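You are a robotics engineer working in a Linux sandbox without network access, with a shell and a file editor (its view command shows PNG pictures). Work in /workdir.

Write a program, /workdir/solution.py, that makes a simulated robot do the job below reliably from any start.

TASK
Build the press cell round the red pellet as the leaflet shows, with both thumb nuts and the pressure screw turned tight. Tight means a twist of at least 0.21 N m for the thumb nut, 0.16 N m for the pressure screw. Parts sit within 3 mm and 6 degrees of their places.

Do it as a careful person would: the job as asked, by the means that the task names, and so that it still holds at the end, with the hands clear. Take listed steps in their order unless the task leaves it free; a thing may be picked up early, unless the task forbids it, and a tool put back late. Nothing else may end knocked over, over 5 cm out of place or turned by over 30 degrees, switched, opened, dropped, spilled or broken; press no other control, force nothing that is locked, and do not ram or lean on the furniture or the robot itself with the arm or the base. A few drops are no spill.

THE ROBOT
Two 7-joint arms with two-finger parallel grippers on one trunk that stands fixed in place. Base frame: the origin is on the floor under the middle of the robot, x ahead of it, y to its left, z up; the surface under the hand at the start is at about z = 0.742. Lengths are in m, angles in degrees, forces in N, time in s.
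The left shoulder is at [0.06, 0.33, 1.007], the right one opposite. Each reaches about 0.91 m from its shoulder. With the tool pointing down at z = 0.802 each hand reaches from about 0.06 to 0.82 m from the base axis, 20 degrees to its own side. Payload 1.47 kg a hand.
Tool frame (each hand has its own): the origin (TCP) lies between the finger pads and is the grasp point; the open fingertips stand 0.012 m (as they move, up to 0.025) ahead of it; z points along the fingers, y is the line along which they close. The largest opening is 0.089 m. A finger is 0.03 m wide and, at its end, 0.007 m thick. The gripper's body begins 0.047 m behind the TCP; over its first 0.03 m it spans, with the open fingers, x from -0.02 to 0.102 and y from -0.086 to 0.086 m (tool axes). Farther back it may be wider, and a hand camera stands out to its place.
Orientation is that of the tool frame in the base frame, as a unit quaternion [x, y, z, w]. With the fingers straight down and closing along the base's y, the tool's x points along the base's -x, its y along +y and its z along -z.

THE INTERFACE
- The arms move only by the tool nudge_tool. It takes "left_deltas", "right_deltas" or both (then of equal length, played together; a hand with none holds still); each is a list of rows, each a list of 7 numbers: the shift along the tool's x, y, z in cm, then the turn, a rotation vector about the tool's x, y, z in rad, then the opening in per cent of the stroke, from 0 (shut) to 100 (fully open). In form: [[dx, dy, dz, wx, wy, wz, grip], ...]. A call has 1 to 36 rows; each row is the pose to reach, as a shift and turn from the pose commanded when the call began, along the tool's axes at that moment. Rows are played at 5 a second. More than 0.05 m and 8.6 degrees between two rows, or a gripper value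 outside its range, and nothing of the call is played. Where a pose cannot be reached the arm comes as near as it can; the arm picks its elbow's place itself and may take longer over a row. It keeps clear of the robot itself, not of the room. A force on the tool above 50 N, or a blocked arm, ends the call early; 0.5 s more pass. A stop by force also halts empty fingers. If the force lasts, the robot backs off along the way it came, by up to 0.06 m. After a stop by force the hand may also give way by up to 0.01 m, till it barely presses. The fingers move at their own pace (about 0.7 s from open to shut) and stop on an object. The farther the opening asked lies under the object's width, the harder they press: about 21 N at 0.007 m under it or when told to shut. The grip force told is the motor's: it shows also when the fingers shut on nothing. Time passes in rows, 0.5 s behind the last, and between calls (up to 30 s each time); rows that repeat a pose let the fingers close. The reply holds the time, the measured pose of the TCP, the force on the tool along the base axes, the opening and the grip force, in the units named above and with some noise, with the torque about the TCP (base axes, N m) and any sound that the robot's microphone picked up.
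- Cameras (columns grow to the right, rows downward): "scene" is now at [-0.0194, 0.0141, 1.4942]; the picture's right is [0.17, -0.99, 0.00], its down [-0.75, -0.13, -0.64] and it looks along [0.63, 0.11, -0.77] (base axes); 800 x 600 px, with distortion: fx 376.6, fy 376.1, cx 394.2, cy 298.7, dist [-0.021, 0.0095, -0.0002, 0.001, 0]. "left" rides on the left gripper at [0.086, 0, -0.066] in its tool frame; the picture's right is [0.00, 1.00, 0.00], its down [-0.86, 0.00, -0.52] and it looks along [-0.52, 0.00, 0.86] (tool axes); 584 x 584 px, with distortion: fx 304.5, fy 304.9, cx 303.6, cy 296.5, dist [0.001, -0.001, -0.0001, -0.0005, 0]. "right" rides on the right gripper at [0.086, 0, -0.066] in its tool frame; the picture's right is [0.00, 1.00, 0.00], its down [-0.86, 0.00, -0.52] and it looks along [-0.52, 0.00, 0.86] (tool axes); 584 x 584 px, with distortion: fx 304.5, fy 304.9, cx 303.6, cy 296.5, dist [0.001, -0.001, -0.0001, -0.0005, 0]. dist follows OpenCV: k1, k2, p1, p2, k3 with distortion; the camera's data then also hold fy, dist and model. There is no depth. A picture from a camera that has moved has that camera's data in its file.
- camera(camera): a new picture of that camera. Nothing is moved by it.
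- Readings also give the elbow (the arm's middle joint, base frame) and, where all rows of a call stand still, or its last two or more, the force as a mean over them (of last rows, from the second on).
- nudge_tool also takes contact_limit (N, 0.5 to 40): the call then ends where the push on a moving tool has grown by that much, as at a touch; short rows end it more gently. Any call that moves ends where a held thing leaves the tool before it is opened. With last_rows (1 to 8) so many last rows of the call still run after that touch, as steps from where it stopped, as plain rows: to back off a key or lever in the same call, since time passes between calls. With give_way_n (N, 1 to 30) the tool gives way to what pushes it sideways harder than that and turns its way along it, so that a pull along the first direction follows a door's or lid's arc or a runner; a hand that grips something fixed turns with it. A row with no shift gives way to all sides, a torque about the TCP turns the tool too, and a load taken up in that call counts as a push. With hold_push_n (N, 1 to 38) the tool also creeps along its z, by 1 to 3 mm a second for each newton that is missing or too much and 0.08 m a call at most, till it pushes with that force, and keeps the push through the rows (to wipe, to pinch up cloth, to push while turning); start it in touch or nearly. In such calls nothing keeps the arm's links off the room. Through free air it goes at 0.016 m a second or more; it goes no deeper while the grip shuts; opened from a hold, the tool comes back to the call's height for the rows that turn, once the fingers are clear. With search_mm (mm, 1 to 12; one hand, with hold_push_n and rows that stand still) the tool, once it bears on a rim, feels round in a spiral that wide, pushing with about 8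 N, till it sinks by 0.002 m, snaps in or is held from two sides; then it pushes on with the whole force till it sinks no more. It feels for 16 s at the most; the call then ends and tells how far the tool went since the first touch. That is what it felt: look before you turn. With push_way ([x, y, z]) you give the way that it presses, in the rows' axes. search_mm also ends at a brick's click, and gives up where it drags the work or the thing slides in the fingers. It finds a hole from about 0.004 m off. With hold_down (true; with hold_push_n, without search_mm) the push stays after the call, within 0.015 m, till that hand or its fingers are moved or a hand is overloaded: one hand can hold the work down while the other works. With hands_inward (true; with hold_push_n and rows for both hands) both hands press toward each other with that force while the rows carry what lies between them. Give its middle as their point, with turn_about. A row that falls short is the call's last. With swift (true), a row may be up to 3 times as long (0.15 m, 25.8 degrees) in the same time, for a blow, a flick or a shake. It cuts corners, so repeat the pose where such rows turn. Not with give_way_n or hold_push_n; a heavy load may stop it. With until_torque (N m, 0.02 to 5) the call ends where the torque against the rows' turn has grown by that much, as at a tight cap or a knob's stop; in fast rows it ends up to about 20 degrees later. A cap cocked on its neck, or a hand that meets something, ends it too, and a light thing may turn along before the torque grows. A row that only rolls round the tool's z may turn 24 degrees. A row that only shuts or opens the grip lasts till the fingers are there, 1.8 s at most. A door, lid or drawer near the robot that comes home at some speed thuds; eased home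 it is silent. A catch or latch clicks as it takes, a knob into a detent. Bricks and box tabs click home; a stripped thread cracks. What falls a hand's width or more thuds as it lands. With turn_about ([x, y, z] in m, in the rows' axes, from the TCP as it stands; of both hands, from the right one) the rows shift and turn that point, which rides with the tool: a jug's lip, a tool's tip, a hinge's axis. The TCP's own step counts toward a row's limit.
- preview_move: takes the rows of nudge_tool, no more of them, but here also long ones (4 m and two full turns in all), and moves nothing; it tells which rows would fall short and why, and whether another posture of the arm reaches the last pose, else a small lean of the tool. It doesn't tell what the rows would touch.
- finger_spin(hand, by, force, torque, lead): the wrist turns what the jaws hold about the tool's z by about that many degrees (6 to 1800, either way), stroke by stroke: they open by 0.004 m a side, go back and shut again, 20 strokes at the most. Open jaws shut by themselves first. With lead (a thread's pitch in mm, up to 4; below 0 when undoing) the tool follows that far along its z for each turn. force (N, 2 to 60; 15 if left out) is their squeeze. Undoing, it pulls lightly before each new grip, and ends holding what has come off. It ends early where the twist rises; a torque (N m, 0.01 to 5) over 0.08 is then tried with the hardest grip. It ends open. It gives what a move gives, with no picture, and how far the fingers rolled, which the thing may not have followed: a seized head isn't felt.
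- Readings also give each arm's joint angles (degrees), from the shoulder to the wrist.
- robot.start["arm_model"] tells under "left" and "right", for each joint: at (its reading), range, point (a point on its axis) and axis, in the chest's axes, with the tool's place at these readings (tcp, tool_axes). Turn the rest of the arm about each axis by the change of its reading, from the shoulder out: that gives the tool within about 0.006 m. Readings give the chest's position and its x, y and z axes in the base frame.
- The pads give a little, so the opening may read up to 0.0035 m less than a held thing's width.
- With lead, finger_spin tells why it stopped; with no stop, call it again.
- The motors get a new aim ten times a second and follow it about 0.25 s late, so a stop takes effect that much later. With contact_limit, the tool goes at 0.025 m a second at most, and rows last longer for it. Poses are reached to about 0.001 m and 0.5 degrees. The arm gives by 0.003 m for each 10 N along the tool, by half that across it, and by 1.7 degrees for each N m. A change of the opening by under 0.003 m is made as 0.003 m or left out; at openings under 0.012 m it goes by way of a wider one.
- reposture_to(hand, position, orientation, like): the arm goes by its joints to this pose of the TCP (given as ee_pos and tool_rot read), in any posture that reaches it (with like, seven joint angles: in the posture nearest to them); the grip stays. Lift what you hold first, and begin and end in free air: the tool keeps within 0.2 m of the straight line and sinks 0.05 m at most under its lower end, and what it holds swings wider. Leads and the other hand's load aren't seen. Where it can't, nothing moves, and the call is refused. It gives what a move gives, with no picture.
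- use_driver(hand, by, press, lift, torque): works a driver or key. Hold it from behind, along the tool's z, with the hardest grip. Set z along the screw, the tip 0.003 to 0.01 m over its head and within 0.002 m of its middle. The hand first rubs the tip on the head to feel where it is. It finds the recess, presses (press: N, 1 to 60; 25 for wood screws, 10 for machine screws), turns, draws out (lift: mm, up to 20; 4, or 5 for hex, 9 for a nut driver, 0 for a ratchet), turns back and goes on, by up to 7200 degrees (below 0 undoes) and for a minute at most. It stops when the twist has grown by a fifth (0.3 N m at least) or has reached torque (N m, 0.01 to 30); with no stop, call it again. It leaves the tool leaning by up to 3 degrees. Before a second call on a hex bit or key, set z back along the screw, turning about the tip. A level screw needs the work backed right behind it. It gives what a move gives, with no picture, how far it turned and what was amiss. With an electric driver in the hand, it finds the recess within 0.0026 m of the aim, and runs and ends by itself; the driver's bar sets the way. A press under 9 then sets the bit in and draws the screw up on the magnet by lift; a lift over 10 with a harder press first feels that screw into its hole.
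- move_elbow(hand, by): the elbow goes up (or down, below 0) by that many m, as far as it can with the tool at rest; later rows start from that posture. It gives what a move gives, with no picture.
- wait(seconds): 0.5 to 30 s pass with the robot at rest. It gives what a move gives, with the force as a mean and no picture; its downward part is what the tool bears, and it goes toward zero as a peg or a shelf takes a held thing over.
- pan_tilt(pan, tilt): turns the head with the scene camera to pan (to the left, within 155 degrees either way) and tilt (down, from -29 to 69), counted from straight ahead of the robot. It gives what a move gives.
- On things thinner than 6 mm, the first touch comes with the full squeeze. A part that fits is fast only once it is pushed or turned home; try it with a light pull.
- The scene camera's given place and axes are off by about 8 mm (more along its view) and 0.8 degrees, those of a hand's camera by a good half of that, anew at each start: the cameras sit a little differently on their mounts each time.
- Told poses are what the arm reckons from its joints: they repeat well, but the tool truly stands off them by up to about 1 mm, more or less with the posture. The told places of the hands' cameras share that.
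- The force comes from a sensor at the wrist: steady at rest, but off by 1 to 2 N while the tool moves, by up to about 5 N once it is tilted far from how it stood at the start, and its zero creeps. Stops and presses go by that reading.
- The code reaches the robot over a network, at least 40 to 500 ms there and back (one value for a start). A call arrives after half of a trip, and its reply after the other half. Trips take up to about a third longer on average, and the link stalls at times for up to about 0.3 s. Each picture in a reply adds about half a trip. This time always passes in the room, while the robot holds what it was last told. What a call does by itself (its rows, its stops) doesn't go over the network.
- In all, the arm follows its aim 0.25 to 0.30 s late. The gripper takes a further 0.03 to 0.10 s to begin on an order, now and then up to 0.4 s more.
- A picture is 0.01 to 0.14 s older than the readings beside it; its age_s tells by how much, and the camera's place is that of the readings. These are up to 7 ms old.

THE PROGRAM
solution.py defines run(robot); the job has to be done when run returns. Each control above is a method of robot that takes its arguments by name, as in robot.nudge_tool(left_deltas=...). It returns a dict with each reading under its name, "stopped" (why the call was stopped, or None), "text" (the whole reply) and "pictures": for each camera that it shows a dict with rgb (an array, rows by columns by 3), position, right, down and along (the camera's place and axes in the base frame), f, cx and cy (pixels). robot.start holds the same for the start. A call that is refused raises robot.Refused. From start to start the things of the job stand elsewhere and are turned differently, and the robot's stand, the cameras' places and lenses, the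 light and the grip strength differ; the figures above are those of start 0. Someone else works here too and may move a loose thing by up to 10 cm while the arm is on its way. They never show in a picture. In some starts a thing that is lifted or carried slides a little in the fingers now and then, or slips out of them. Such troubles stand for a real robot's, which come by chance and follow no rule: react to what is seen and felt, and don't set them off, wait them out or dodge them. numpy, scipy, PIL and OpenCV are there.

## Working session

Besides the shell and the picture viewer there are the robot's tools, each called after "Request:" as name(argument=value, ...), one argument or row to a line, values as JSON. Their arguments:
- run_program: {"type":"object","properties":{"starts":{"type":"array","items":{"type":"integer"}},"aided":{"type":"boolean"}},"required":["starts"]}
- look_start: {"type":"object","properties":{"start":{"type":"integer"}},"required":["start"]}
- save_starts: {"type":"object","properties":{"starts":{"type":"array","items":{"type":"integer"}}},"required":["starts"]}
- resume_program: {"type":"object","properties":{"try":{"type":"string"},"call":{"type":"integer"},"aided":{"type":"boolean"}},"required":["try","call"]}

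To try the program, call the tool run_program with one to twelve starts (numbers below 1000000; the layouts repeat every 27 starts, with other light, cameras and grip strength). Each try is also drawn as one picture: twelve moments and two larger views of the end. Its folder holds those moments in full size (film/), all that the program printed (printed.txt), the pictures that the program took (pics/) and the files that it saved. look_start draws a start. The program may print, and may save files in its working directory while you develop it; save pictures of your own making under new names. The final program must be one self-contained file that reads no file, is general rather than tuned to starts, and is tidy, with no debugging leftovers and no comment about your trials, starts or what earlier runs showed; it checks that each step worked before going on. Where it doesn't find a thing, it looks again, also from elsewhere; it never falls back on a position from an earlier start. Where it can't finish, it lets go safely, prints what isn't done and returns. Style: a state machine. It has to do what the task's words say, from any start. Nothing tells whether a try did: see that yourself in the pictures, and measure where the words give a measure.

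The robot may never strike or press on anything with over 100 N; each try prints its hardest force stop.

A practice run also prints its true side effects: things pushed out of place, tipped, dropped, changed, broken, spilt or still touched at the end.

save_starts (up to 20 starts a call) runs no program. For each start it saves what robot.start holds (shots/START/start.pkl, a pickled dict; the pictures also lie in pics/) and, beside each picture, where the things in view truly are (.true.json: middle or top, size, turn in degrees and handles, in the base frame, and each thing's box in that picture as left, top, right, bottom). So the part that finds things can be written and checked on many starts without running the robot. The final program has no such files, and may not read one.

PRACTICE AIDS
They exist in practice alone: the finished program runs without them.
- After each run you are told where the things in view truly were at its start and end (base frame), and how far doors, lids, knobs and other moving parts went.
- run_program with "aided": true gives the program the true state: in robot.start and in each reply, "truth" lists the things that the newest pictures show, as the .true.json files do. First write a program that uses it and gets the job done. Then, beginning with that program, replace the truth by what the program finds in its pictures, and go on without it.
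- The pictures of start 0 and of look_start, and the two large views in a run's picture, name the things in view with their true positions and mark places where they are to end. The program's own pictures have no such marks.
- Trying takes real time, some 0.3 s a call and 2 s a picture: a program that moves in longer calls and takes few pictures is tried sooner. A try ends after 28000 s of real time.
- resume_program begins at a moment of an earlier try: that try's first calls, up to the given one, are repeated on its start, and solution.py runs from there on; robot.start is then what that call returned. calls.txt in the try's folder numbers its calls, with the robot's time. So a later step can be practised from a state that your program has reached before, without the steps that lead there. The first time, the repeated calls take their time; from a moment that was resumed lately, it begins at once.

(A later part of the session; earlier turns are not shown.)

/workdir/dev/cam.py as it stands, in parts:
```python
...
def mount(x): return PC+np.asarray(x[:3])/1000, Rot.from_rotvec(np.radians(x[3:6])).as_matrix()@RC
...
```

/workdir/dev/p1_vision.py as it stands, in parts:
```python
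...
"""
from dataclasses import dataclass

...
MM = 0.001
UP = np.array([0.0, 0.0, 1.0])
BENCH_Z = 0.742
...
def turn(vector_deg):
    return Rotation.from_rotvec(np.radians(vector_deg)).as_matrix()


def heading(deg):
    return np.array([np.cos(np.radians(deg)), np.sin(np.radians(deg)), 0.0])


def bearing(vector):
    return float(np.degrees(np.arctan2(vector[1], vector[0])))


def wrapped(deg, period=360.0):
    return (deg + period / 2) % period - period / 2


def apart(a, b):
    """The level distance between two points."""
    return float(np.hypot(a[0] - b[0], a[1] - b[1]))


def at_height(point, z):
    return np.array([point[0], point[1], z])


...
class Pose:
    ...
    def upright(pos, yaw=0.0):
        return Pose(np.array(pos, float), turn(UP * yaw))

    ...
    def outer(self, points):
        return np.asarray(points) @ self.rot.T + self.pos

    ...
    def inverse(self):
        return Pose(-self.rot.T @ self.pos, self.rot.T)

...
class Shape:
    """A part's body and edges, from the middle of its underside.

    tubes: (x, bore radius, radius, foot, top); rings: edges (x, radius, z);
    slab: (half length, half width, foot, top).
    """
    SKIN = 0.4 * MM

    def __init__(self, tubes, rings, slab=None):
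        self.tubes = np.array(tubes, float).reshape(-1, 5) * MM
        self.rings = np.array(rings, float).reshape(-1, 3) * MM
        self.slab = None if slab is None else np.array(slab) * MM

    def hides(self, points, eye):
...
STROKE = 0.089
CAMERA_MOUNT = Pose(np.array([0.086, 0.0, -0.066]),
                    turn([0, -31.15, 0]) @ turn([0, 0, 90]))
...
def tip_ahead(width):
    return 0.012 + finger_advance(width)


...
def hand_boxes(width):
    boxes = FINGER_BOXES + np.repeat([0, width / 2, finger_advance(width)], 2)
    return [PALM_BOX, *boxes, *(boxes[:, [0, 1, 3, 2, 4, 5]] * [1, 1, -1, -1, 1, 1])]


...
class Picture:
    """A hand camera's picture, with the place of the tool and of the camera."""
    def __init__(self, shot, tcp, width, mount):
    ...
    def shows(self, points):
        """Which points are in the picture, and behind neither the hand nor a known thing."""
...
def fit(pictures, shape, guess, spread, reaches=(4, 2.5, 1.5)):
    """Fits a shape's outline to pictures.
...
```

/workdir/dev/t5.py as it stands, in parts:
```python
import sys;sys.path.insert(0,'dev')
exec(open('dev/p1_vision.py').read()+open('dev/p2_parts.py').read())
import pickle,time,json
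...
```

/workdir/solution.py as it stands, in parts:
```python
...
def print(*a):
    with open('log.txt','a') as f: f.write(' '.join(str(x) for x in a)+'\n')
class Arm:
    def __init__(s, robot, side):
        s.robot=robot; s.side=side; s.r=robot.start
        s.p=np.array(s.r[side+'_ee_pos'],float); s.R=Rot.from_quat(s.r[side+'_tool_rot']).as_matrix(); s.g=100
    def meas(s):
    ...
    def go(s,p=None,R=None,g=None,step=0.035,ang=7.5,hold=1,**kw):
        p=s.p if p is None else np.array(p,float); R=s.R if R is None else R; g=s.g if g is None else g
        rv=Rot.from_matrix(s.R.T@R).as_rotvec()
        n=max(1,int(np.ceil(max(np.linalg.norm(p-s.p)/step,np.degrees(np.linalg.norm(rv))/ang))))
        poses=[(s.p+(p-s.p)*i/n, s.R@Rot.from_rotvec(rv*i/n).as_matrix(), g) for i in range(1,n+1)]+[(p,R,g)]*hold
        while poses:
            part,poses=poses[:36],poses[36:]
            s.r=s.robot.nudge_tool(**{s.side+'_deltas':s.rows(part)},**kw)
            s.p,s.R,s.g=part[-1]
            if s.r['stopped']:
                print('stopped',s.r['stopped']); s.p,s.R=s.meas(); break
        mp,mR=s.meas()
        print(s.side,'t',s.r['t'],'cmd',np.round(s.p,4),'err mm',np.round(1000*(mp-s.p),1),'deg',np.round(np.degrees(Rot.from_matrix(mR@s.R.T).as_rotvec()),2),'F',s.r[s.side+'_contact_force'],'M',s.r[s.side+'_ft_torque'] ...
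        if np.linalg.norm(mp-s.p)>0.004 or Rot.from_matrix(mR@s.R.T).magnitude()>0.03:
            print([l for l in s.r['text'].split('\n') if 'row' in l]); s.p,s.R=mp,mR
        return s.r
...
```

```bash
cd /workdir; python3 - <<'E'
s=open('dev/p1_vision.py').read()
s=s.replace('''    tubes: (x, bore radius, radius, foot, top); rings: edges (x, radius, z);
    slab: (half length, half width, foot, top).
''','''    tubes: (x, bore radius, radius, foot, top); rims: round edges that show from
    above (x, radius, z); hems: those lower down; slab: (half length, half width, foot, top).
''')
s=s.replace('''    def __init__(self, tubes, rings, slab=None):
        self.tubes = np.array(tubes, float).reshape(-1, 5) * MM
        self.rings = np.array(rings, float).reshape(-1, 3) * MM
''','''    def __init__(self, tubes, rims, hems=(), slab=None):
        self.tubes = np.array(tubes) * MM
        self.rims = np.array(rims) * MM
        self.rings = np.array([*rims, *hems]) * MM
''')
open('dev/p1_vision.py','w').write(s)
E
cat > dev/p2_parts.py <<'E'


# ------------------------------------------------------------------- the parts

# Colours as (log R/G, log B/G, log G) against the bench mat, each with its tolerance.
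WHITE = [((0.29, 0.13, 0.60), (0.14, 0.14, 0.35))]
STEEL = [((0.29, 0.13, 0.25), (0.14, 0.14, 0.75))]
BLACK = [((0.29, 0.13, -0.80), (0.20, 0.20, 0.55))]
BEIGE = [((0.42, -0.15, 0.18), (0.17, 0.17, 0.45))]
BRASS = [((0.50, -0.60, 0.10), (0.22, 0.40, 0.70)), ((0.30, -0.05, 0.75), (0.14, 0.30, 0.30))]
BLUE = [((-0.08, 0.60, -0.42), (0.30, 0.25, 0.65))]
RED = [((1.10, -0.15, -0.70), (0.45, 0.35, 0.65))]


@dataclass(eq=False)
class Kind:
    name: str
    shape: Shape
    tints: list
    face: tuple  # inner radius, radius and height of the upper face that bears the tint
    span: float  # the width that the jaws take
    grip: float  # where the fingertips go, over the underside
    rest: float = 3.7  # the underside's height over the bench, as it lies ready

    def __post_init__(self):
        self.face = np.array(self.face) * MM
        self.span, self.grip, self.rest = self.span * MM, self.grip * MM, self.rest * MM
        self.height = self.shape.tubes[:, 4].max()
        self.round = self.shape.slab is None


POSTS = (-70, 70)
FRAME = Kind("frame",
             Shape([(x, 0, 7, 14, 105) for x in POSTS] + [(x, 0, 4, 105, 133) for x in POSTS],
                   [(0, 19, 13.5)] + [(x, 6.8, 105) for x in POSTS] + [(x, 3.5, 133) for x in POSTS],
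                   slab=(90, 36, 0, 14)),
             STEEL, face=(0, 0, 14), span=14, grip=70, rest=0)
STUD = Shape([(0, 0, 4, 105, 133)], [(0, 3.5, 133)])
LOWER_INSULATOR = Kind("white insulator",
                       Shape([(0, 0, 18, 0, 7), (0, 13.5, 18, 7, 12.6)],
                             [(0, 18, 12.6), (0, 13.5, 12.1)], [(0, 18, 0.2)]),
                       WHITE, face=(13.5, 18, 12.6), span=36, grip=5.5)
ANVIL = Kind("steel anvil",
             Shape([(0, 0, 12.9, 0, 10.5), (0, 0, 6.2, 10.5, 26.5)],
                   [(0, 5.7, 26.6), (0, 12.7, 10.5)], [(0, 12.9, 0.2)]),
             STEEL, face=(0, 12.7, 10.5), span=12.4, grip=13)
SLEEVE = Kind("beige sleeve",
              Shape([(0, 7, 17, 0, 3), (0, 7, 12, 3, 33.2)],
                    [(0, 11.7, 33.2), (0, 6.7, 31.6)], [(0, 17, 3)]),
              BEIGE, face=(7, 11.7, 33.2), span=24, grip=14)
JACKET = Kind("blue jacket",
              Shape([(0, 13, 18.9, 0, 22.8)], [(0, 18.9, 22.8), (0, 13, 22)], [(0, 18.8, 0)]),
              BLUE, face=(13, 18.9, 22.8), span=38, grip=7)
PELLET = Kind("red pellet", Shape([(0, 0, 6.4, 0, 8.6)], [(0, 6.4, 8.6)], [(0, 6.4, 0.2)]),
              RED, face=(0, 6.4, 8.6), span=12.8, grip=4)
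PLUNGER = Kind("brass plunger", Shape([(0, 0, 12.9, 18.3, 29.5)], [(0, 12.8, 29.2)], [(0, 12.8, 18.3)]),
               BRASS, face=(0, 12.8, 29.2), span=26, grip=18)
UPPER_INSULATOR = Kind("black insulator",
                       Shape([(0, 0, 18, 0, 12.6)], [(0, 17.9, 12.3), (0, 8.9, 13.2)], [(0, 17.8, 0)]),
                       BLACK, face=(8.9, 17.9, 12.6), span=36, grip=4.5)
BRIDGE = Kind("blue bridge",
              Shape([(0, 5, 11, 12, 17.5)],
                    [(0, 11, 17.5), (0, 5.3, 16)] + [(x, 4.6, 11.5) for x in POSTS],
                    slab=(86, 16, 0, 11.8)),
              BLUE, face=(0, 0, 11.8), span=32, grip=2)
WASHER = Kind("washer", Shape([(0, 5, 10.7, 0, 3.6)], [(0, 10.6, 3.6), (0, 5, 3.2)], [(0, 10.7, 0.2)]),
              STEEL, face=(5, 10.6, 3.6), span=21.4, grip=0.5, rest=10.7)
NUT = Kind("thumb nut", Shape([(0, 4.6, 13.7, 5, 14.6)], [(0, 13.4, 14.6), (0, 4.6, 14.3)], [(0, 13.7, 5)]),
           BRASS, face=(4.6, 13.4, 14.6), span=27.5, grip=5)
SCREW = Kind("pressure screw", Shape([(0, 0, 16.6, 36, 49.6)], [(0, 16.5, 49.6)], [(0, 16.5, 36)]),
             BLACK, face=(0, 16.5, 49.6), span=33.2, grip=36)


# --------------------------------------------------------------- finding things

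def tint(colours):
    logs = np.log(colours + 4)
    return np.stack([logs[..., 0] - logs[..., 1], logs[..., 2] - logs[..., 1], logs[..., 1]], -1)


def mat_tint(pictures):
    colours = np.vstack([picture.smooth[::4, ::4].reshape(-1, 3) for picture in pictures])
    red, green, blue = colours.T
    return tint(np.median(colours[(green > 1.15 * red) & (green > 1.03 * blue) & (green > 30)], 0))


def likeness(colours, kind, mat):
    tints = tint(colours) - mat
    return np.max([1 / (1 + (((tints - middle) / tolerance) ** 2).sum(-1) ** 2)
                   for middle, tolerance in kind.tints], 0)


def stencil(radius, pitch):
    ticks = np.arange(-int(radius / pitch) - 2, int(radius / pitch) + 3) * pitch
    return np.meshgrid(ticks, ticks)


def weighted_mean(image, weights, pattern=1.0):
    kernel = (pattern * weights / weights.sum()).astype(np.float32)
    return cv2.filter2D(image.astype(np.float32), -1, kernel, borderType=cv2.BORDER_CONSTANT)


def rim_votes(colours, radius, grain, pitch):
    """For each place in a plan view, how much of a circle round it is an edge."""
    x, y = stencil(radius, pitch)
    rim, twice = (1 - np.abs(np.hypot(x, y) - radius) / pitch).clip(0), 2 * np.arctan2(y, x)
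    dy, dx = np.gradient(colours, axis=(0, 1))
    xx, yy, xy = (dx * dx).sum(2), (dy * dy).sum(2), (dx * dy).sum(2)
    power = xx + yy + (1.5 * grain) ** 2
    return (weighted_mean((xx - yy) / power, rim, np.cos(twice))
            + weighted_mean(2 * xy / power, rim, np.sin(twice))).clip(0.001)


def slab_votes(alike, shown, kind, pitch):
    """For each place in a plan view, how well a slab of that colour fits there, and at which yaw."""
    length, width = kind.shape.slab[:2]
    x, y = stencil(np.hypot(length, width) + 0.02, pitch)
    yaws, votes = np.arange(0, 180, 3), []
    for yaw in yaws:
        cos, sin, _ = heading(yaw)
        beyond = np.maximum(np.abs(x * cos + y * sin) - length, np.abs(y * cos - x * sin) - width)
        inside, border = 1.0 * (beyond < 0), 1.0 * ((beyond > 0) & (beyond < 0.014))
        votes.append(weighted_mean(np.where(shown, alike, 0.4), inside) - weighted_mean(alike * shown, border))
    return np.max(votes, 0), yaws[np.argmax(votes, 0)]


def spot(picture, kind, mat, around, reach):
    """Things of this kind near a place that the picture shows, the likeliest first."""
    pitch, margin = (1.0 * MM, 0.02) if kind.round else (2.5 * MM, 0.1)
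    x, y = stencil(reach + margin, pitch)
    foot = np.stack([around[0] + x, around[1] + y, np.full(x.shape, BENCH_Z + kind.rest)], -1)
    inner, radius, face_z = kind.face
    sparse = foot[::2, ::2] + face_z * UP
    shown = picture.shows(sparse.reshape(-1, 3)).reshape(sparse.shape[:2])
    shown = cv2.resize(shown.astype(np.uint8), x.shape, interpolation=cv2.INTER_NEAREST)
    alike = likeness(picture.colours(foot + face_z * UP), kind, mat)
    if kind.round:
        spans = np.hypot(*stencil(radius, pitch))
        rims = [rim_votes(picture.colours(foot + z * UP), r, picture.grain, pitch) for _, r, z in kind.shape.rims]
        votes = np.prod(rims, 0) ** (1 / len(rims)) * weighted_mean(
            alike * shown, 1.0 * ((spans > inner + pitch / 2) & (spans < radius - pitch / 2)))
        yaws, spread, reaches = 0 * x, (4, 4, 0, 0, 0, 0), (3, 2, 1.5)
    else:
        votes, yaws = slab_votes(alike, shown, kind, pitch)
        spread, reaches = (10, 10, 0, 0, 0, 6), (8, 6, 4, 2.5, 1.5)
    found = []
    for _ in range(4):
        best = np.unravel_index(np.argmax(votes), votes.shape)
        if votes[best] < 0.15:
            break
        match = fit([picture], kind.shape, Pose.upright(foot[best], yaws[best]), spread, reaches)
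        found.append((votes[best], match))
        votes[np.hypot(x - x[best], y - y[best]) < margin] = 0
    return found
E
python3 dev/t5.py
```

```text
0.352708101272583
white insulator 12 of 12
  true  [(0.79, 0.84, 1.0), (0.82, 0.83, 1.0), (0.86, 0.82, 1.0), (0.87, 0.96, 1.0), (0.9, 0.81, 1.0), (0.9, 0.84, 1.0), (0.9, 0.92, 1.0)] med [0.9  0.87 1.  ]
  false []
steel anvil 11 of 12
  true  [(0.38, 0.41, 1.0), (0.39, 0.49, 1.0), (0.42, 0.37, 1.0), (0.42, 0.48, 1.0), (0.43, 0.42, 1.0), (0.43, 0.52, 1.0), (0.44, 0.58, 1.0)] med [0.43 0.49 1.  ]
  false [(0.8, 0.6, 1.0), (0.78, 0.57, 1.0), (0.73, 0.54, 1.0), (0.74, 0.45, 1.0), (0.39, 0.37, 1.0), (0.39, 0.3, 1.0)]
beige sleeve 12 of 12
  true  [(0.71, 0.86, 0.9), (0.77, 0.83, 1.0), (0.78, 0.82, 1.0), (0.79, 0.72, 1.0), (0.81, 0.77, 1.0), (0.81, 0.79, 1.0), (0.83, 0.78, 1.0)] med [0.82 0.81 1.  ]
  false [(0.18, 0.04, 1.0), (0.17, 0.0, 1.0), (0.18, -0.04, 1.0)]
blue jacket 12 of 12
  true  [(0.68, 0.89, 1.0), (0.69, 0.87, 0.9), (0.7, 0.9, 0.9), (0.74, 0.91, 0.9), (0.76, 0.88, 1.0), (0.78, 0.87, 1.0), (0.79, 0.91, 1.0)] med [0.785 0.89  1.   ]
  false [(0.25, 0.14, 1.0), (0.2, 0.15, 1.0), (0.27, 0.11, 1.0), (0.16, 0.12, 1.0), (0.18, 0.08, 1.0), (0.16, 0.09, 1.0)]
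red pellet 12 of 12
  true  [(0.76, 0.81, 1.0), (0.79, 0.79, 1.0), (0.79, 0.86, 1.0), (0.8, 0.82, 1.0), (0.8, 0.85, 1.0), (0.82, 0.81, 1.0), (0.82, 0.84, 1.0)] med [0.82 0.84 1.  ]
  false []
brass plunger 8 of 12
  true  [(0.82, 0.6, 1.0), (0.82, 0.61, 1.0), (0.85, 0.67, 1.0), (0.86, 0.68, 1.0), (0.9, 0.77, 1.0), (0.9, 0.79, 1.0), (0.91, 0.77, 1.0)] med [0.88  0.725 1.   ]
  false [(0.63, 0.69, 1.0), (0.37, 0.64, 1.0), (0.38, 0.59, 1.0), (0.35, 0.64, 1.0), (0.56, 0.38, 1.0), (0.36, 0.57, 1.0)]
black insulator 12 of 12
  true  [(0.4, 0.81, 1.0), (0.54, 0.88, 1.0), (0.71, 0.9, 1.0), (0.73, 0.9, 1.0), (0.73, 0.93, 1.0), (0.76, 0.9, 1.0), (0.79, 0.88, 1.0)] med [0.775 0.9   1.   ]
  false [(0.33, 0.41, 1.0), (0.28, 0.45, 1.0), (0.2, 0.4, 1.0), (0.28, 0.25, 1.0), (0.28, 0.24, 1.0), (0.32, 0.2, 1.0)]
frame 16 of 16
  true  [(0.81, 0.61, 0.9), (0.82, 0.59, 1.0), (0.83, 0.64, 1.0), (0.83, 0.69, 1.0), (0.84, 0.67, 1.0), (0.86, 0.55, 1.0), (0.86, 0.63, 1.0)] med [0.86 0.67 1.  ]
  false [(0.57, 0.86, 0.3), (0.54, 0.71, 0.3), (0.56, 0.62, 0.3), (0.59, 0.57, 0.4), (0.57, 0.4, 0.4), (0.51, 0.25, 0.3)]
blue bridge 11 of 12
  true  [(0.52, 0.88, 0.7), (0.55, 0.56, 0.7), (0.55, 0.86, 0.7), (0.64, 0.85, 1.0), (0.66, 0.88, 1.0), (0.69, 0.89, 1.0), (0.7, 0.89, 1.0)] med [0.69 0.89 1.  ]
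  false [(0.52, 0.45, 0.7), (0.48, 0.1, 0.7), (0.42, 0.11, 0.3), (0.48, 0.09, 0.7), (0.41, 0.1, 0.1), (0.46, 0.08, 0.7)]
washer 24 of 24
  true  [(0.53, 0.35, 1.0), (0.54, 0.36, 1.0), (0.58, 0.43, 1.0), (0.59, 0.42, 1.0), (0.59, 0.45, 1.0), (0.6, 0.34, 1.0), (0.61, 0.38, 1.0)] med [0.655 0.47  1.   ]
  false [(0.48, 0.31, 1.0), (0.41, 0.31, 1.0), (0.57, 0.19, 1.0), (0.51, 0.17, 1.0), (0.42, 0.17, 1.0), (0.49, 0.12, 1.0)]
thumb nut 24 of 24
  true  [(0.39, 0.76, 1.0), (0.42, 0.82, 1.0), (0.51, 0.82, 1.0), (0.54, 0.77, 1.0), (0.54, 0.79, 1.0), (0.58, 0.76, 1.0), (0.69, 0.82, 1.0)] med [0.81 0.75 1.  ]
  false [(0.56, 0.65, 1.0), (0.56, 0.65, 1.0), (0.55, 0.66, 1.0), (0.55, 0.54, 1.0), (0.53, 0.52, 1.0), (0.53, 0.52, 1.0)]
pressure screw 12 of 12
  true  [(0.26, 0.73, 0.5), (0.29, 0.63, 0.5), (0.37, 0.58, 0.6), (0.42, 0.64, 0.6), (0.66, 0.73, 1.0), (0.73, 0.72, 1.0), (0.78, 0.79, 1.0)] med [0.755 0.73  1.   ]
  false [(0.21, 0.22, 1.0), (0.24, 0.17, 1.0), (0.19, 0.21, 1.0), (0.22, 0.15, 0.8), (0.21, 0.12, 1.0), (0.2, 0.11, 1.0)]
```

```bash
cd /workdir; python3 - <<'E'
s=open('dev/p2_parts.py').read()
s=s.replace('''    sparse = foot[::2, ::2] + face_z * UP
    shown =''','''    eye, sparse = picture.camera.pos, foot[::2, ::2] + face_z * UP
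    sparse = eye + (sparse - eye) * (eye[2] - BENCH_Z) / (eye[2] - sparse[..., 2:])
    shown =''')
s=s.replace('''def spot(picture, kind, mat, around, reach):
    """Things of this kind near a place that the picture shows, the likeliest first."""''','''def spot(picture, kind, mat, around, reach):
    """Where the picture shows things of this kind near a place, the likeliest first.

    What lies in line with a known thing is left out.
    """''')
s=s.replace('''        found.append((votes[best], match))
''','''        found.append((votes[best] * match.score * match.share, match.pose))
''')
s=s.replace('''        votes[np.hypot(x - x[best], y - y[best]) < margin] = 0
    return found
''','''        votes[np.hypot(x - x[best], y - y[best]) < margin] = 0
    return [pose for merit, pose in sorted(found, key=lambda entry: -entry[0]) if merit > kind.merit]
''')
s=s.replace('''    rest: float = 3.7  # the underside's height over the bench, as it lies ready
''','''    rest: float = 3.7  # the underside's height over the bench, as it lies ready
    merit: float = 0.25  # how well a picture must match to show it
''')
s=s.replace("span=12.4, grip=13)","span=12.4, grip=13, merit=0.1)").replace("rest=10.7)","rest=10.7, merit=0.13)")
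open('dev/p2_parts.py','w').write(s)
E
cat > dev/p3_arm.py <<'E'


# -------------------------------------------------------------------- the arms

DOWN = np.diag([-1.0, 1.0, -1.0])
TRAVEL_Z = 0.935
LOOK_Z = 0.86
BODY_BOXES = np.array([(-22, 22, -80, 80, -150, -47), (0, 104, -18, 18, -150, -47)]) * MM


def lean_and_yaw(rot):
    """A tool's orientation as a yaw about the vertical, then a lean (a rotation vector)."""
    axis = np.cross(-UP, rot[:, 2])
    sine = np.linalg.norm(axis)
    lean = axis * np.degrees(np.arctan2(sine, -rot[2, 2])) / max(sine, 1e-9)
    return lean, bearing(-turn(-lean) @ rot[:, 0])


def clearance(tool, width, obstacles):
    """The least gap between a hand that points down and upright cylinders (x, y, radius, top)."""
    gap = np.inf
    for x, y, radius, top in obstacles:
        local = tool.inner([x, y, min(top, tool.pos[2] + 0.06)])
        for box in (*hand_boxes(width), *BODY_BOXES):
            if tool.pos[2] - box[5] < top + 0.003:
                gap = min(gap, np.hypot(*(local - local.clip(box[0::2], box[1::2]))[:2]) - radius)
    return gap


class Arm:
    """One arm with its hand and camera.

    The hand's yaw is counted as a swivel from the arm's own direction, where
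    the wrist has its stop; moves never turn it through there.
    """
    SPAN = 0.637
    HAND = (0.076, 0.247)  # how far the TCP lies outward of and under the wrist
    SWIVELS = np.arange(30, 331, 3)
    POSTURE = [25, 10, 0, 120, 0, 60, -90]

    def __init__(self, robot, side):
        self.robot, self.side = robot, side
        self.sign = 1 if side == "left" else -1
        self.shoulder = np.array([0.06, 0.33 * self.sign, 1.007])
        self.home = np.array([0.46, 0.33 * self.sign, 0.97])
        self.mount, self.mat, self.opening = CAMERA_MOUNT, None, STROKE
        self.note(robot.start)

    def note(self, reply):
        self.reply = reply
        self.pose = Pose(np.array(self.reading("ee_pos")), Rotation.from_quat(self.reading("tool_rot")).as_matrix())
        self.width, self.force = self.reading("grip_width"), np.array(self.reading("contact_force"))
        return reply

    def reading(self, name):
        return self.reply[f"{self.side}_{name}"]

    @property
    def yaw(self):
        return lean_and_yaw(self.pose.rot)[1]

    def azimuth(self, pos):
        return bearing(pos - self.shoulder)

    def swivel(self, pos, yaw):
        return (yaw - self.azimuth(pos)) % 360

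    def sideways(self, pos, swivel=90):
        """A yaw with the camera on the side toward the other arm."""
        return self.azimuth(pos) + self.sign * swivel

    def lean_for(self, pos):
        """The least outward lean, as a rotation vector, with which the hand reaches a place."""
        outward = heading(self.azimuth(pos))
        for degrees in range(30):
            lean = np.cross(outward, UP) * degrees
            wrist = pos + turn(lean) @ (self.HAND[1] * UP - self.HAND[0] * outward)
            if np.linalg.norm(wrist - self.shoulder) < self.SPAN:
                break
        return lean

    def stance(self, pos, yaw):
        return Pose(pos, turn(self.lean_for(pos)) @ turn(UP * yaw) @ DOWN)

    def play(self, steps, **options):
        """Plays poses given in the tool's axes; tells why they were stopped, if they were."""
        rows = [[*map(float, 100 * step.pos), *map(float, Rotation.from_matrix(step.rot).as_rotvec()),
                 float(np.clip(100 * self.opening / STROKE, 0, 100))] for step in steps]
        return self.note(self.robot.nudge_tool(**{self.side + "_deltas": rows}, **options))["stopped"]

    def move(self, goal, stride=0.035, **options):
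        """Goes straight to a pose, starting and stopping softly."""
        while True:
            ends = []
            for pose in (self.pose, goal):
                lean, yaw = lean_and_yaw(pose.rot)
                ends.append(np.r_[pose.pos, lean, self.swivel(pose.pos, yaw)])
            change = ends[1] - ends[0]
            angle = np.linalg.norm(change[3:6]) + abs(change[6]) + 150 * apart(goal.pos, self.pose.pos)
            count = int(np.ceil(1.3 * max(np.linalg.norm(change[:3]) / stride, angle / 7.5, 0.1)))
            shares = np.arange(1, count + 1) / count
            shares -= 0.3 * np.sin(2 * np.pi * shares) / (2 * np.pi)
            path = [Pose(at[:3], turn(at[3:6]) @ turn(UP * (at[6] + self.azimuth(at[:3]))) @ DOWN)
                    for at in ends[0] + shares[:36, None] * change]
            stopped = self.play([self.pose.inverse() @ pose for pose in path], **options)
            if stopped or count <= 36 or np.linalg.norm(self.pose.pos - path[-1].pos) > 0.02:
                return stopped

    def settle(self, goal):
        """Goes to a pose and takes up what is left over; tells whether it is there."""
        self.move(goal)
        for _ in range(2):
            left = self.pose.inverse() @ goal
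            if np.linalg.norm(left.pos) < 0.2 * MM and Rotation.from_matrix(left.rot).magnitude() < 0.004:
                break
            self.play([left, left] if np.linalg.norm(left.pos) < 0.01 else [Pose.upright([0, 0, 0])])
        return np.linalg.norm(self.pose.pos - goal.pos) < 1.5 * MM

    def shift(self, by, stride=0.035, **options):
        return self.move(Pose(self.pose.pos + by, self.pose.rot), stride, **options)

    def rise(self, z):
        if z > self.pose.pos[2] + MM:
            self.move(self.stance(at_height(self.pose.pos, z), self.yaw))

    def travel(self, pos, yaw, over=TRAVEL_Z):
        """Goes up, across above everything on the bench, and down."""
        if apart(pos, self.pose.pos) > 0.012:
            self.rise(over)
            self.move(self.stance(at_height(pos, max(over, pos[2])), yaw))
        if np.linalg.norm(pos - self.pose.pos) > 2 * MM or abs(wrapped(yaw - self.yaw)) > 1:
            self.move(self.stance(pos, yaw))

    def feel(self, by, limit=3.0):
        """Moves slowly until it touches something; tells whether it did."""
        count = int(np.clip(np.linalg.norm(by) / (1.5 * MM), 2, 36))
        way = self.pose.rot.T @ by
        return bool(self.play([Pose.upright(way * (i + 1) / count) for i in range(count)], contact_limit=limit))

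    def jaws(self, opening):
        self.opening = min(opening, STROKE)
        self.play([Pose.upright([0, 0, 0])] * 3)

    def look(self, covers=()):
        shot = self.robot.camera(camera=self.side)["pictures"][self.side]
        picture = Picture(shot, self.pose.pos, self.width, self.mount)
        picture.covers = list(covers)
        return picture

    def take_posture(self):
        """Goes home in the posture from which the whole bench is reached smoothly."""
        goal = self.stance(self.home, self.sideways(self.home))
        self.note(self.robot.reposture_to(hand=self.side, position=goal.pos.tolist(), like=self.POSTURE,
                                          orientation=Rotation.from_matrix(goal.rot).as_quat().tolist()))

    def park(self):
        self.travel(self.home, self.sideways(self.home))

    def calibrate_camera(self):
        """Tells whether the fingers' outline was found."""
        pictures = []
        for opening in (STROKE, 0.05, 0.02):
            self.jaws(opening)
            pictures.append(self.look())
        self.jaws(STROKE)
        self.mount, share = calibrate(pictures)
        self.mat = mat_tint(pictures)
        return share > 0.65
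E
cat > dev/p4_job.py <<'E'


# --------------------------------------------------------------------- the job

@dataclass(eq=False)
class Step:
    """One picture of the leaflet."""
    kind: Kind
    side: str
    onto: Kind  # the part that guides it
    seat: float  # its underside's height over the bench when it is set down, mm
    entry: float  # the same where it first meets its guide, mm
    x: float = 0.0  # its place along the frame, mm
    torque: float = 0.0

    def __post_init__(self):
        self.seat, self.entry, self.x = self.seat * MM, self.entry * MM, self.x * MM


LEAFLET = [Step(LOWER_INSULATOR, "left", FRAME, 11, 14),
           Step(ANVIL, "left", LOWER_INSULATOR, 21, 25),
           Step(SLEEVE, "left", ANVIL, 32, 48),
           Step(JACKET, "left", SLEEVE, 35, 66),
           Step(PELLET, "left", SLEEVE, 62, 66),
           Step(PLUNGER, "left", SLEEVE, 58, 66),
           Step(UPPER_INSULATOR, "left", PLUNGER, 85, 89),
           Step(BRIDGE, "right", FRAME, 105, 134),
           *(Step(WASHER, "right", FRAME, 117, 134, x) for x in POSTS),
           *(Step(NUT, "right", FRAME, 134, 134, x, torque=0.27) for x in POSTS),
           Step(SCREW, "right", BRIDGE, 123, 123, torque=0.21)]
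EASIEST_FIRST = [PELLET, JACKET, SLEEVE, LOWER_INSULATOR, UPPER_INSULATOR, PLUNGER, ANVIL,
                 BRIDGE, SCREW, NUT, WASHER]
LOOKOUTS = {"frame": [(0.58, 0.04), (0.50, 0.15), (0.50, -0.08), (0.62, 0.2)],
            "left": [(0.63, 0.31), (0.63, 0.18), (0.63, 0.44), (0.48, 0.3), (0.48, 0.1)],
            "right": [(0.63, -0.18), (0.62, -0.06), (0.63, -0.32), (0.48, -0.25), (0.48, -0.05)]}
EASY_REACH = 0.665
NEAR_POST = np.array([0.43, 0.0, 0.0])
FAR_EDGE_X = 0.77
FINGER_ROOM = 0.012


class Failure(Exception):
    pass


class Job:
    """The state machine: each state is a method that returns the next one."""

    def __init__(self, robot):
        self.robot = robot
        self.arms = {side: Arm(robot, side) for side in ("left", "right")}
        self.todo = list(LEAFLET)
        self.frame = None
        self.fitted = []  # (step, its pose on the frame)
        self.loose = []  # (kind, pose) as last seen
        self.part = None  # where the part to fetch lies
        self.held = None  # the part's pose in the tool's axes
        self.visits = Counter()

    def run(self):
        state = self.prepare
        while state:
            try:
                self.visits[state.__name__, len(self.todo)] += 1
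                if self.visits[state.__name__, len(self.todo)] > 6:
                    raise Failure(f"no progress in '{state.__name__}'")
                state = state()
            except (Failure, self.robot.Refused) as failure:
                return self.give_up(failure)

    # ---- what is known

    @property
    def step(self):
        return self.todo[0]

    @property
    def arm(self):
        return self.arms[self.step.side]

    def cell(self):
        """The frame and the parts on it, as (shape, pose)."""
        if self.frame is None:
            return []
        return [(FRAME.shape, self.frame)] + [(step.kind.shape, self.frame @ pose) for step, pose in self.fitted]

    def posts(self):
        return [self.frame.outer([x * MM, 0, 0]) for x in POSTS]

    def obstacles(self, besides):
        things = self.cell() + [(kind.shape, pose) for kind, pose in self.loose]
        pillars = [(*pose.outer([x, 0, 0])[:2], radius, pose.pos[2] + top)
                   for shape, pose in things for x, _, radius, _, top in shape.tubes]
        return [pillar for pillar in pillars if apart(pillar, besides) > 0.012]

    def best_yaw(self, arm, pos, width, yaws=None):
        """The yaw that leaves the hand most room at a place and keeps its camera off the leaflet."""
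        obstacles = self.obstacles(pos)

        def merit(yaw):
            tool = arm.stance(pos, yaw)
            overhang = max(0.0, tool.outer([0.104, 0, -0.047])[0] - FAR_EDGE_X)
            swivel = arm.swivel(pos, yaw)
            return (min(clearance(tool, width, obstacles), 0.03) - overhang
                    - 2e-5 * abs(wrapped(yaw - arm.sideways(pos))) - max(0.0, abs(swivel - 180) - 155))

        return max(arm.azimuth(pos) + arm.SWIVELS if yaws is None else yaws, key=merit)

    def two_views(self, arm, pos, yaw, over=TRAVEL_Z, swing=60):
        """Two pictures of what lies under a place, from different sides; the hand ends at this yaw."""
        swivel = arm.swivel(pos, yaw)
        other = yaw + (swing if swivel < 90 or 180 < swivel < 270 else -swing)
        pictures = []
        for angle in (other, yaw):
            arm.travel(pos, angle, over)
            pictures.append(arm.look())
        return pictures

    # ---- getting ready

    def prepare(self):
        for arm in self.arms.values():
            arm.take_posture()
        for arm in self.arms.values():
            for swivel in (90, 50, 130):
                arm.travel(arm.home, arm.sideways(arm.home, swivel))
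                if arm.calibrate_camera():
                    break
            else:
                raise Failure(f"the {arm.side} camera does not show the fingers")
        return self.find_frame

    def find_frame(self):
        arm = self.arms["left"]
        self.arms["right"].park()
        for lookout in ([] if self.frame is None else [self.frame.pos]) + LOOKOUTS["frame"]:
            pos = at_height(lookout, 0.98)
            arm.travel(pos, arm.sideways(pos))
            for guess in spot(arm.look(), FRAME, arm.mat, pos, 0.2)[:1]:
                pos = at_height(guess.pos, TRAVEL_Z)
                match = fit(self.two_views(arm, pos, arm.sideways(pos)), FRAME.shape, guess, (5, 5, 1.5, 0, 0, 3))
                if match.score > 0.35:
                    self.frame = match.pose
                    near = (all(apart(post, self.arms["right"].shoulder) < EASY_REACH for post in self.posts())
                            and apart(self.frame.pos, arm.shoulder) < EASY_REACH)
                    return self.find_part if near else self.draw_frame
        return self.find_frame

    def draw_frame(self):
        """Slides the frame, by one post, to where both arms reach all of it."""
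        arm, post = min(((arm, post) for arm in self.arms.values() for post in self.posts()),
                        key=lambda pair: pair[1][0] + 5 * max(0.0, apart(pair[1], pair[0].shoulder) - 0.69))
        self.only(arm)
        hold = at_height(post, self.frame.pos[2] + FRAME.grip + tip_ahead(FRAME.span))
        yaw = self.best_yaw(arm, hold, 0.05)
        arm.opening = 0.05
        arm.travel(at_height(hold, TRAVEL_Z), yaw)
        seen = fit([arm.look()], FRAME.shape, self.frame, (3, 3, 0, 0, 0, 2))
        if seen.score < 0.3:
            return self.find_frame
        hold[:2] += (seen.pose @ self.frame.inverse()).outer(post)[:2] - post[:2]
        arm.settle(arm.stance(at_height(hold, 0.91), yaw))
        if not arm.feel(hold - arm.pose.pos, 5):
            arm.jaws(0)
            if abs(arm.width - FRAME.span) < 0.004:
                corner = np.array([min(hold[0], NEAR_POST[0]), hold[1], hold[2] + 1.5 * MM])
                for goal in (corner, at_height(NEAR_POST, corner[2])):
                    arm.move(arm.stance(goal, yaw), 0.008)
                arm.shift(-1.5 * MM * UP)
            arm.jaws(0.05)
        self.frame = Pose(self.frame.pos + at_height(arm.pose.pos - hold, 0), self.frame.rot)
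        arm.rise(TRAVEL_Z)
        return self.find_frame

    def only(self, arm):
        """Leaves the bench to one arm."""
        for other in self.arms.values():
            if other is not arm:
                other.park()

    # ---- one step of the leaflet

    def find_part(self):
        if not self.todo:
            return self.withdraw
        arm, kind = self.arm, self.step.kind
        self.only(arm)
        arm.opening = STROKE
        wanted = Counter(step.kind for step in self.todo if step.side == arm.side)
        last_seen = [pose.pos for other, pose in self.loose if other is kind]
        for lookout in last_seen[:1] + LOOKOUTS[arm.side]:
            pos = at_height(lookout, TRAVEL_Z)
            arm.travel(pos, arm.sideways(pos, 60))
            picture = arm.look(self.cell())
            seen = []
            for other in (other for other in EASIEST_FIRST if wanted[other]):
                for pose in spot(picture, other, arm.mat, pos, 0.17)[:wanted[other]]:
                    seen.append((other, pose))
                    picture.covers.append((other.shape, pose))
            self.loose = seen + [entry for entry in self.loose if entry[0] not in dict(seen) and entry[0] is not kind]
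            found = [pose for other, pose in seen if other is kind]
            if found:
                self.part = found[0]
                return self.grasp
        return self.find_part

    def grasp(self):
        arm, kind = self.arm, self.step.kind
        opening, reach = kind.span + FINGER_ROOM, kind.grip + tip_ahead(kind.span)
        yaws = None if kind.round else [self.part.yaw, self.part.yaw + 180]
        yaw = self.best_yaw(arm, self.part.pos + reach * UP, opening, yaws)
        pictures = self.two_views(arm, at_height(self.part.pos, LOOK_Z), yaw)
        match = fit(pictures, kind.shape, self.part, (4, 4, 4, 0, 0, 0 if kind.round else 3), (6, 4, 2.5, 1.5))
        if match.score < 0.25:
            return self.find_part
        if not kind.round:
            yaw += wrapped(match.pose.yaw - yaw, 180)
        self.part = Pose.upright(match.pose.pos, yaw)
        rot = arm.stance(at_height(self.part.pos, BENCH_Z + 0.085), yaw).rot
        tool = Pose(self.part.pos + reach * UP, rot)
        above = kind.height - kind.grip + 0.008
        arm.opening = opening
        if not arm.settle(Pose(tool.pos + above * UP, rot)) or arm.feel(-above * UP):
            arm.rise(LOOK_Z)
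            return self.find_part
        arm.settle(tool)
        arm.jaws(0)
        if abs(arm.width - kind.span) > 0.004:
            arm.jaws(opening)
            arm.rise(LOOK_Z)
            return self.find_part
        self.held = arm.pose.inverse() @ self.part
        self.held = Pose(self.held.pos * [1, 0, 1], turn([0, lean_of(self.held), 0]) @ DOWN)
        self.loose = [entry for entry in self.loose if apart(entry[1].pos, self.part.pos) > 0.01]
        arm.shift(0.03 * UP, 0.01)
        return self.carry

    def carry(self):
        arm, step, kind = self.arm, self.step, self.step.kind
        place = self.frame.outer([step.x, 0, step.seat])
        drop = self.held.pos[2]
        yaws = None if kind.round else [self.frame.yaw, self.frame.yaw + 180]
        yaw = self.best_yaw(arm, place + drop * UP, kind.span + FINGER_ROOM, yaws)
        hover = max(LOOK_Z, self.frame.pos[2] + step.entry + drop + 0.04)
        over = max(TRAVEL_Z, hover, self.frame.pos[2] + FRAME.height + drop + 0.02)
        pictures = self.two_views(arm, at_height(place, hover), yaw, over)
        if abs(arm.width - kind.span) > 0.004:
            return self.lost
        hold = fit(pictures[-1:], kind.shape, pictures[-1].tool @ self.held, (3, 0.5, 2, 0, 6, 0 if kind.round else 1),
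                   (8, 5, 3, 2))
        if hold.score < 0.2:
            return self.lost
        self.held = pictures[-1].tool.inverse() @ hold.pose
        for picture in pictures:
            picture.covers = [(kind.shape, picture.tool @ self.held)] + self.cell()[1:]
        frame = fit(pictures, FRAME.shape, self.frame, (3, 3, 1.5, 0, 0, 2), (5, 3, 2, 1.5))
        if frame.score < 0.3:
            raise Failure("the frame has moved")
        self.frame = frame.pose
        self.aim = self.frame @ Pose.upright([step.x, 0, 0])
        if step.onto is not FRAME or step.x:
            shape, guess = STUD, self.aim
            if step.onto is not FRAME:
                shape, guess = step.onto.shape, next(self.frame @ pose for done, pose in self.fitted if done.kind is step.onto)
            for picture in pictures:
                picture.covers = [cover for cover in picture.covers if cover[0] is not shape]
            guide = fit(pictures, shape, guess, (1, 1, 1, 0, 0, 0), (3, 2, 1.5))
            if guide.score > 0.25:
                self.aim = Pose(at_height(guide.pose.pos, self.frame.pos[2]), self.aim.rot)
        self.aim = Pose.upright(self.aim.pos, yaw if kind.round else yaw + wrapped(self.frame.yaw - yaw, 180))
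        return self.seat

    def tool_for(self, height, offset=(0, 0)):
        """The tool's pose with the held part this high over the bench at its aim."""
        return self.aim @ Pose.upright([*offset, height]) @ self.held.inverse()

    def height(self):
        return (self.arm.pose @ self.held).pos[2] - self.aim.pos[2]

    def seat(self):
        arm, step = self.arm, self.step
        arm.settle(self.tool_for(step.entry + 0.004))
        arm.feel((step.seat - 0.005 - self.height()) * UP)
        if step.torque:
            return self.tighten
        return self.release

    def tighten(self):
        raise Failure("not written")

    def release(self):
        arm, step = self.arm, self.step
        self.placed = arm.pose @ self.held
        arm.jaws(step.kind.span + FINGER_ROOM)
        self.held = None
        arm.shift((step.entry - step.seat + step.kind.height - step.kind.grip + 0.005) * UP, 0.015)
        return self.inspect

    def inspect(self):
        arm, step = self.arm, self.step
        arm.opening = 0.07
        pictures = self.two_views(arm, at_height(arm.pose.pos, max(LOOK_Z, arm.pose.pos[2] + 0.02)), arm.yaw)
        for picture in pictures:
            picture.covers = self.cell()
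        match = fit(pictures, step.kind.shape, self.placed, (2, 2, 3, 0, 0, 0 if step.kind.round else 1))
        self.fitted.append((step, self.frame.inverse() @ match.pose))
        self.todo.pop(0)
        return self.find_part

    def lost(self):
        raise Failure("the part is lost")

    # ---- the end

    def withdraw(self):
        for arm in self.arms.values():
            arm.park()

    def give_up(self, failure):
        print("Stopped:", failure)
        print("Not done:", ", ".join(step.kind.name for step in self.todo))


def lean_of(held):
    return float(np.degrees(np.arctan2(-held.rot[0, 2], -held.rot[2, 2])))


def run(robot):
    Job(robot).run()
E
sed -i 's/^from dataclasses import dataclass/from collections import Counter\nfrom dataclasses import dataclass/' dev/p1_vision.py
cat > dev/p9_dev.py <<'E'


# ===================== DEV ONLY =====================
import pickle as _pk, sys as _sys, time as _time, traceback as _tb
np.set_printoptions(suppress=True, linewidth=250)
_S = dict(n=0, calls=0, job=None, t=0)
def _log(*a):
    with open('log.txt', 'a') as f: f.write(' '.join(str(x) for x in a) + '\n')
def _mm(v, d=1): return np.round(1000 * np.asarray(v), d)
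class _Robot:
    def __init__(s, r): s._r = r; s.start = r.start; s.Refused = r.Refused
    def __getattr__(s, name):
        f = getattr(s._r, name)
        def call(**kw):
            r = f(**kw); _S['calls'] += 1; _S['t'] = r.get('t', _S['t'])
            if 'truth' in r: _S['truth'] = r['truth']
            if name == 'camera': return r
            side = kw.get('hand') or ('left' if 'left_deltas' in kw else 'right')
            rows = kw.get(side + '_deltas'); opts = {k: v for k, v in kw.items() if 'deltas' not in k and k not in ('hand', 'orientation', 'like')}
            if side + '_ee_pos' not in r: return r
            rot = Rotation.from_quat(r[side + '_tool_rot']).as_matrix(); lean, yaw = lean_and_yaw(rot)
            _log(f"    c{_S['calls']} t{r['t']:.0f} {side[0]} {name if not rows else len(rows)}", opts or '', _mm(r[side + '_ee_pos']), f"yaw{yaw:.1f}", np.round(lean[:2], 1), 'F', r[side + '_contact_force'], 'Mz', r[side + '_ft_torque'][2], 'w', round(1000 * r[side + '_grip_width'], 1), r[side + '_grip_force'], 'j', np.round(r[side + '_joint angles']).astype(int).tolist() if len(rows or []) > 8 or not rows else '', r['stopped'] or '')
            for l in r['text'].split('\n'):
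                if not any(l.startswith(k) for k in ('t:', 'left_', 'right_', 'chest', 'head', 'truth')) and l.strip() and 'joints allow' not in l: _log('      |', l[:400])
            return r
        return call
_look = Arm.look
def _look2(s, covers=()):
    cam = s.robot.camera; got = {}
    def spy(**kw):
        r = cam(**kw); got['shot'] = r['pictures'][s.side]; return r
    s.robot.camera = spy
    try: p = _look(s, covers)
    finally: del s.robot.camera
    _S['n'] += 1; p.n = _S['n']
    shot = dict(got['shot']); shot['rgb'] = cv2.imencode('.png', shot['rgb'])[1]
    _pk.dump((shot, s.pose.pos, s.width, s.mount.pos, s.mount.rot, s.mat, s.side, _S.get('truth')), open(f"v{p.n:03d}.pkl", 'wb'))
    _log(f"    pic {p.n} (c{_S['calls']})")
    return p
Arm.look = _look2
def _name(shape): return next((k.name for k in globals().values() if isinstance(k, Kind) and k.shape is shape), 'other')
_fit = fit
def fit(pictures, shape, guess, spread, *a, **k):
    m = _fit(pictures, shape, guess, spread, *a, **k)
    if _sys._getframe(1).f_code.co_name not in ('spot',):
        d = guess.inverse() @ m.pose
        _log('  FIT', _name(shape), [p.n for p in pictures], _mm(m.pose.pos), f'yaw{m.pose.yaw:.1f} tilt{m.pose.tilt:.1f}', 'd', _mm(d.pos), np.round(Rotation.from_matrix(d.rot).as_rotvec(degrees=True), 1), f'score {m.score:.2f} share {m.share:.2f}')
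    return m
_spot = spot
def spot(picture, kind, *a, **k):
    f = _spot(picture, kind, *a, **k); _log('  SPOT', kind.name, [_mm(p.pos[:2], 0).astype(int).tolist() for p in f]); return f
_cal = calibrate
def calibrate(ps):
    m, q = _cal(ps); _log('  CAL', _mm(m.pos - CAMERA_MOUNT.pos), round(q, 2)); return m, q
def _wrap(name):
    f = getattr(Job, name)
    def g(s, *a):
        _log(f"{name.upper()} {s.todo[0].kind.name if s.todo else ''} c{_S['calls']} t{_S['t']:.0f}", *a)
        try: _pk.dump(_freeze(s), open(f"s{_S['calls']:04d}_{name}.pkl", 'wb'))
        except Exception as e: _log('freeze failed', e)
        if STOP_AT and (name, len(LEAFLET) - len(s.todo)) == STOP_AT: raise SystemExit
        r = f(s, *a)
        if s.held is not None: _log('  held', _mm(s.held.pos), np.round(Rotation.from_matrix(s.held.rot @ DOWN).as_rotvec(degrees=True), 1), ('height %.1f' % (1000 * s.height())) if name in ('seat', 'tighten', 'search') else '')
        if name == 'inspect' and s.fitted: _log('  fitted', s.fitted[-1][0].kind.name, _mm(s.fitted[-1][1].pos))
        return r
    g.__name__ = name; setattr(Job, name, g)
def _enc(v):
    if isinstance(v, Pose): return {'P': (v.pos, v.rot)}
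    if isinstance(v, Step): return {'S': LEAFLET.index(v)}
    if isinstance(v, Kind): return {'K': v.name}
    if isinstance(v, (list, tuple)): return type(v)(_enc(x) for x in v)
    return v
def _dec(v):
    if type(v) is dict and len(v) == 1:
        if 'P' in v: return Pose(*v['P'])
        if 'S' in v: return LEAFLET[v['S']]
        if 'K' in v: return next(k for k in globals().values() if isinstance(k, Kind) and k.name == v['K'])
    if isinstance(v, (list, tuple)): return type(v)(_dec(x) for x in v)
    return v
def _freeze(j):
    return ({k: _enc(v) for k, v in j.__dict__.items() if k not in ('robot', 'arms', 'visits')}, {s: {k: _enc(getattr(a, k)) for k in ('mount', 'mat', 'opening')} for s, a in j.arms.items()})
for _n in STATES:
    if hasattr(Job, _n): _wrap(_n)
def run(robot):
    job = Job(_Robot(robot)); t0 = _time.process_time()
    if RESUME:
        name, (d, arms) = RESUME[0], _pk.loads(RESUME[1])
        job.__dict__.update({k: _dec(v) for k, v in d.items()})
        for s, a in arms.items(): job.arms[s].__dict__.update({k: _dec(v) for k, v in a.items()})
        job.prepare = getattr(job, name)
    try:
        if EXPERIMENT: EXPERIMENT(job)
        else: job.run()
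    except SystemExit: pass
    except Exception: _log(_tb.format_exc()); print(_tb.format_exc()[-600:])
    _log('END', _S['calls'], 'calls', _S['n'], 'pics', 't', _S['t'], 'cpu', round(_time.process_time() - t0))
E
cat > dev/build.py <<'E'
"""build.py [final] [stop=state:index] [resume=runs/X/s0123_state.pkl] [exp=file]"""
import sys,os
a=dict(x.split('=') if '=' in x else (x,1) for x in sys.argv[1:])
s=''.join(open(f'/workdir/dev/{f}.py').read() for f in ('p1_vision','p2_parts','p3_arm','p4_job'))
if 'final' not in a:
    st=a.get('stop'); st=(st.split(':')[0],int(st.split(':')[1])) if st else None
    r=a.get('resume'); r=(os.path.basename(r)[6:-4],open(r,'rb').read()) if r else None
    s+=f"\nSTOP_AT={st!r}\nRESUME={r!r}\nEXPERIMENT=None\nSTATES='prepare find_frame draw_frame find_part grasp carry seat search tighten release inspect lost put_back review withdraw give_up reseat'.split()\n"
    s+=open('/workdir/dev/p9_dev.py').read()
    if 'exp' in a: s+=open(a['exp']).read()
open('/workdir/solution.py','w').write(s); compile(s,'solution.py','exec')
E
python3 dev/build.py && python3 -c "import solution"
```

```text
(no output)
```

Request:
run_program(
  starts=[0],
  aided=true,
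)

```text
start 0: the program ran to its end; ended at 723 s after 408 calls; force stops 0; side effects: pc nut0 is still touched; picture: runs/008_start0/film.png
truly, at the start (base frame, m): press cell frame middle [0.574, 0.082, 0.809], turned 172.0 degrees; white insulator middle [0.57, 0.316, 0.753], turned -88.0 degrees; steel anvil middle [0.63, 0.379, 0.759], turned -88.0 degrees; beige sleeve middle [0.572, 0.254, 0.763], turned -88.0 degrees; blue jacket middle [0.692, 0.381, 0.758], turned -88.0 degrees; red pellet middle [0.632, 0.317, 0.751], turned -88.0 degrees; brass plunger middle [0.696, 0.257, 0.761], turned -88.0 degrees; black insulator middle [0.568, 0.378, 0.753], turned -88.0 degrees; blue bridge middle [0.71, -0.175, 0.755], turned -91.0 degrees; thick washer middle [0.649, -0.112, 0.755], turned -91.0 degrees; thick washer middle [0.648, -0.174, 0.755], turned -91.0 degrees; thumb nut middle [0.591, -0.111, 0.753], turned 89.0 degrees; thumb nut middle [0.59, -0.173, 0.753], turned 89.0 degrees; pressure screw middle [0.647, -0.236, 0.771], turned 89.0 degrees; white clamp tray middle [0.65, -0.174, 0.753], turned -91.0 degrees; grey piston tray middle [0.632, 0.317, 0.75], turned -88.0 degrees
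truly, at the end (base frame, m): press cell frame middle [0.494, 0.041, 0.809], turned -153.0 degrees; white insulator middle [0.494, 0.041, 0.761], turned -112.0 degrees; steel anvil middle [0.494, 0.041, 0.776], turned 158.0 degrees; beige sleeve middle [0.515, 0.152, 0.756], turned 163.0 degrees; blue jacket middle [0.494, 0.041, 0.786], turned -113.0 degrees; red pellet middle [0.495, 0.041, 0.795], turned -117.0 degrees; brass plunger middle [0.494, 0.041, 0.815], turned -116.0 degrees; black insulator middle [0.494, 0.041, 0.832], turned -127.0 degrees; blue bridge middle [0.493, 0.041, 0.857], turned -153.0 degrees; thick washer middle [0.431, 0.01, 0.862], turned -87.0 degrees; thick washer middle [0.557, 0.072, 0.862], turned -51.0 degrees; thumb nut middle [0.432, 0.01, 0.88], turned 148.0 degrees; thumb nut middle [0.59, -0.173, 0.753], turned 89.0 degrees; pressure screw middle [0.647, -0.236, 0.771], turned 89.0 degrees; grey piston tray middle [0.632, 0.317, 0.75], turned -88.0 degrees; white clamp tray middle [0.65, -0.174, 0.753], turned -91.0 degrees
Stopped: not written
Not done: thumb nut, thumb nut, pressure screw
```

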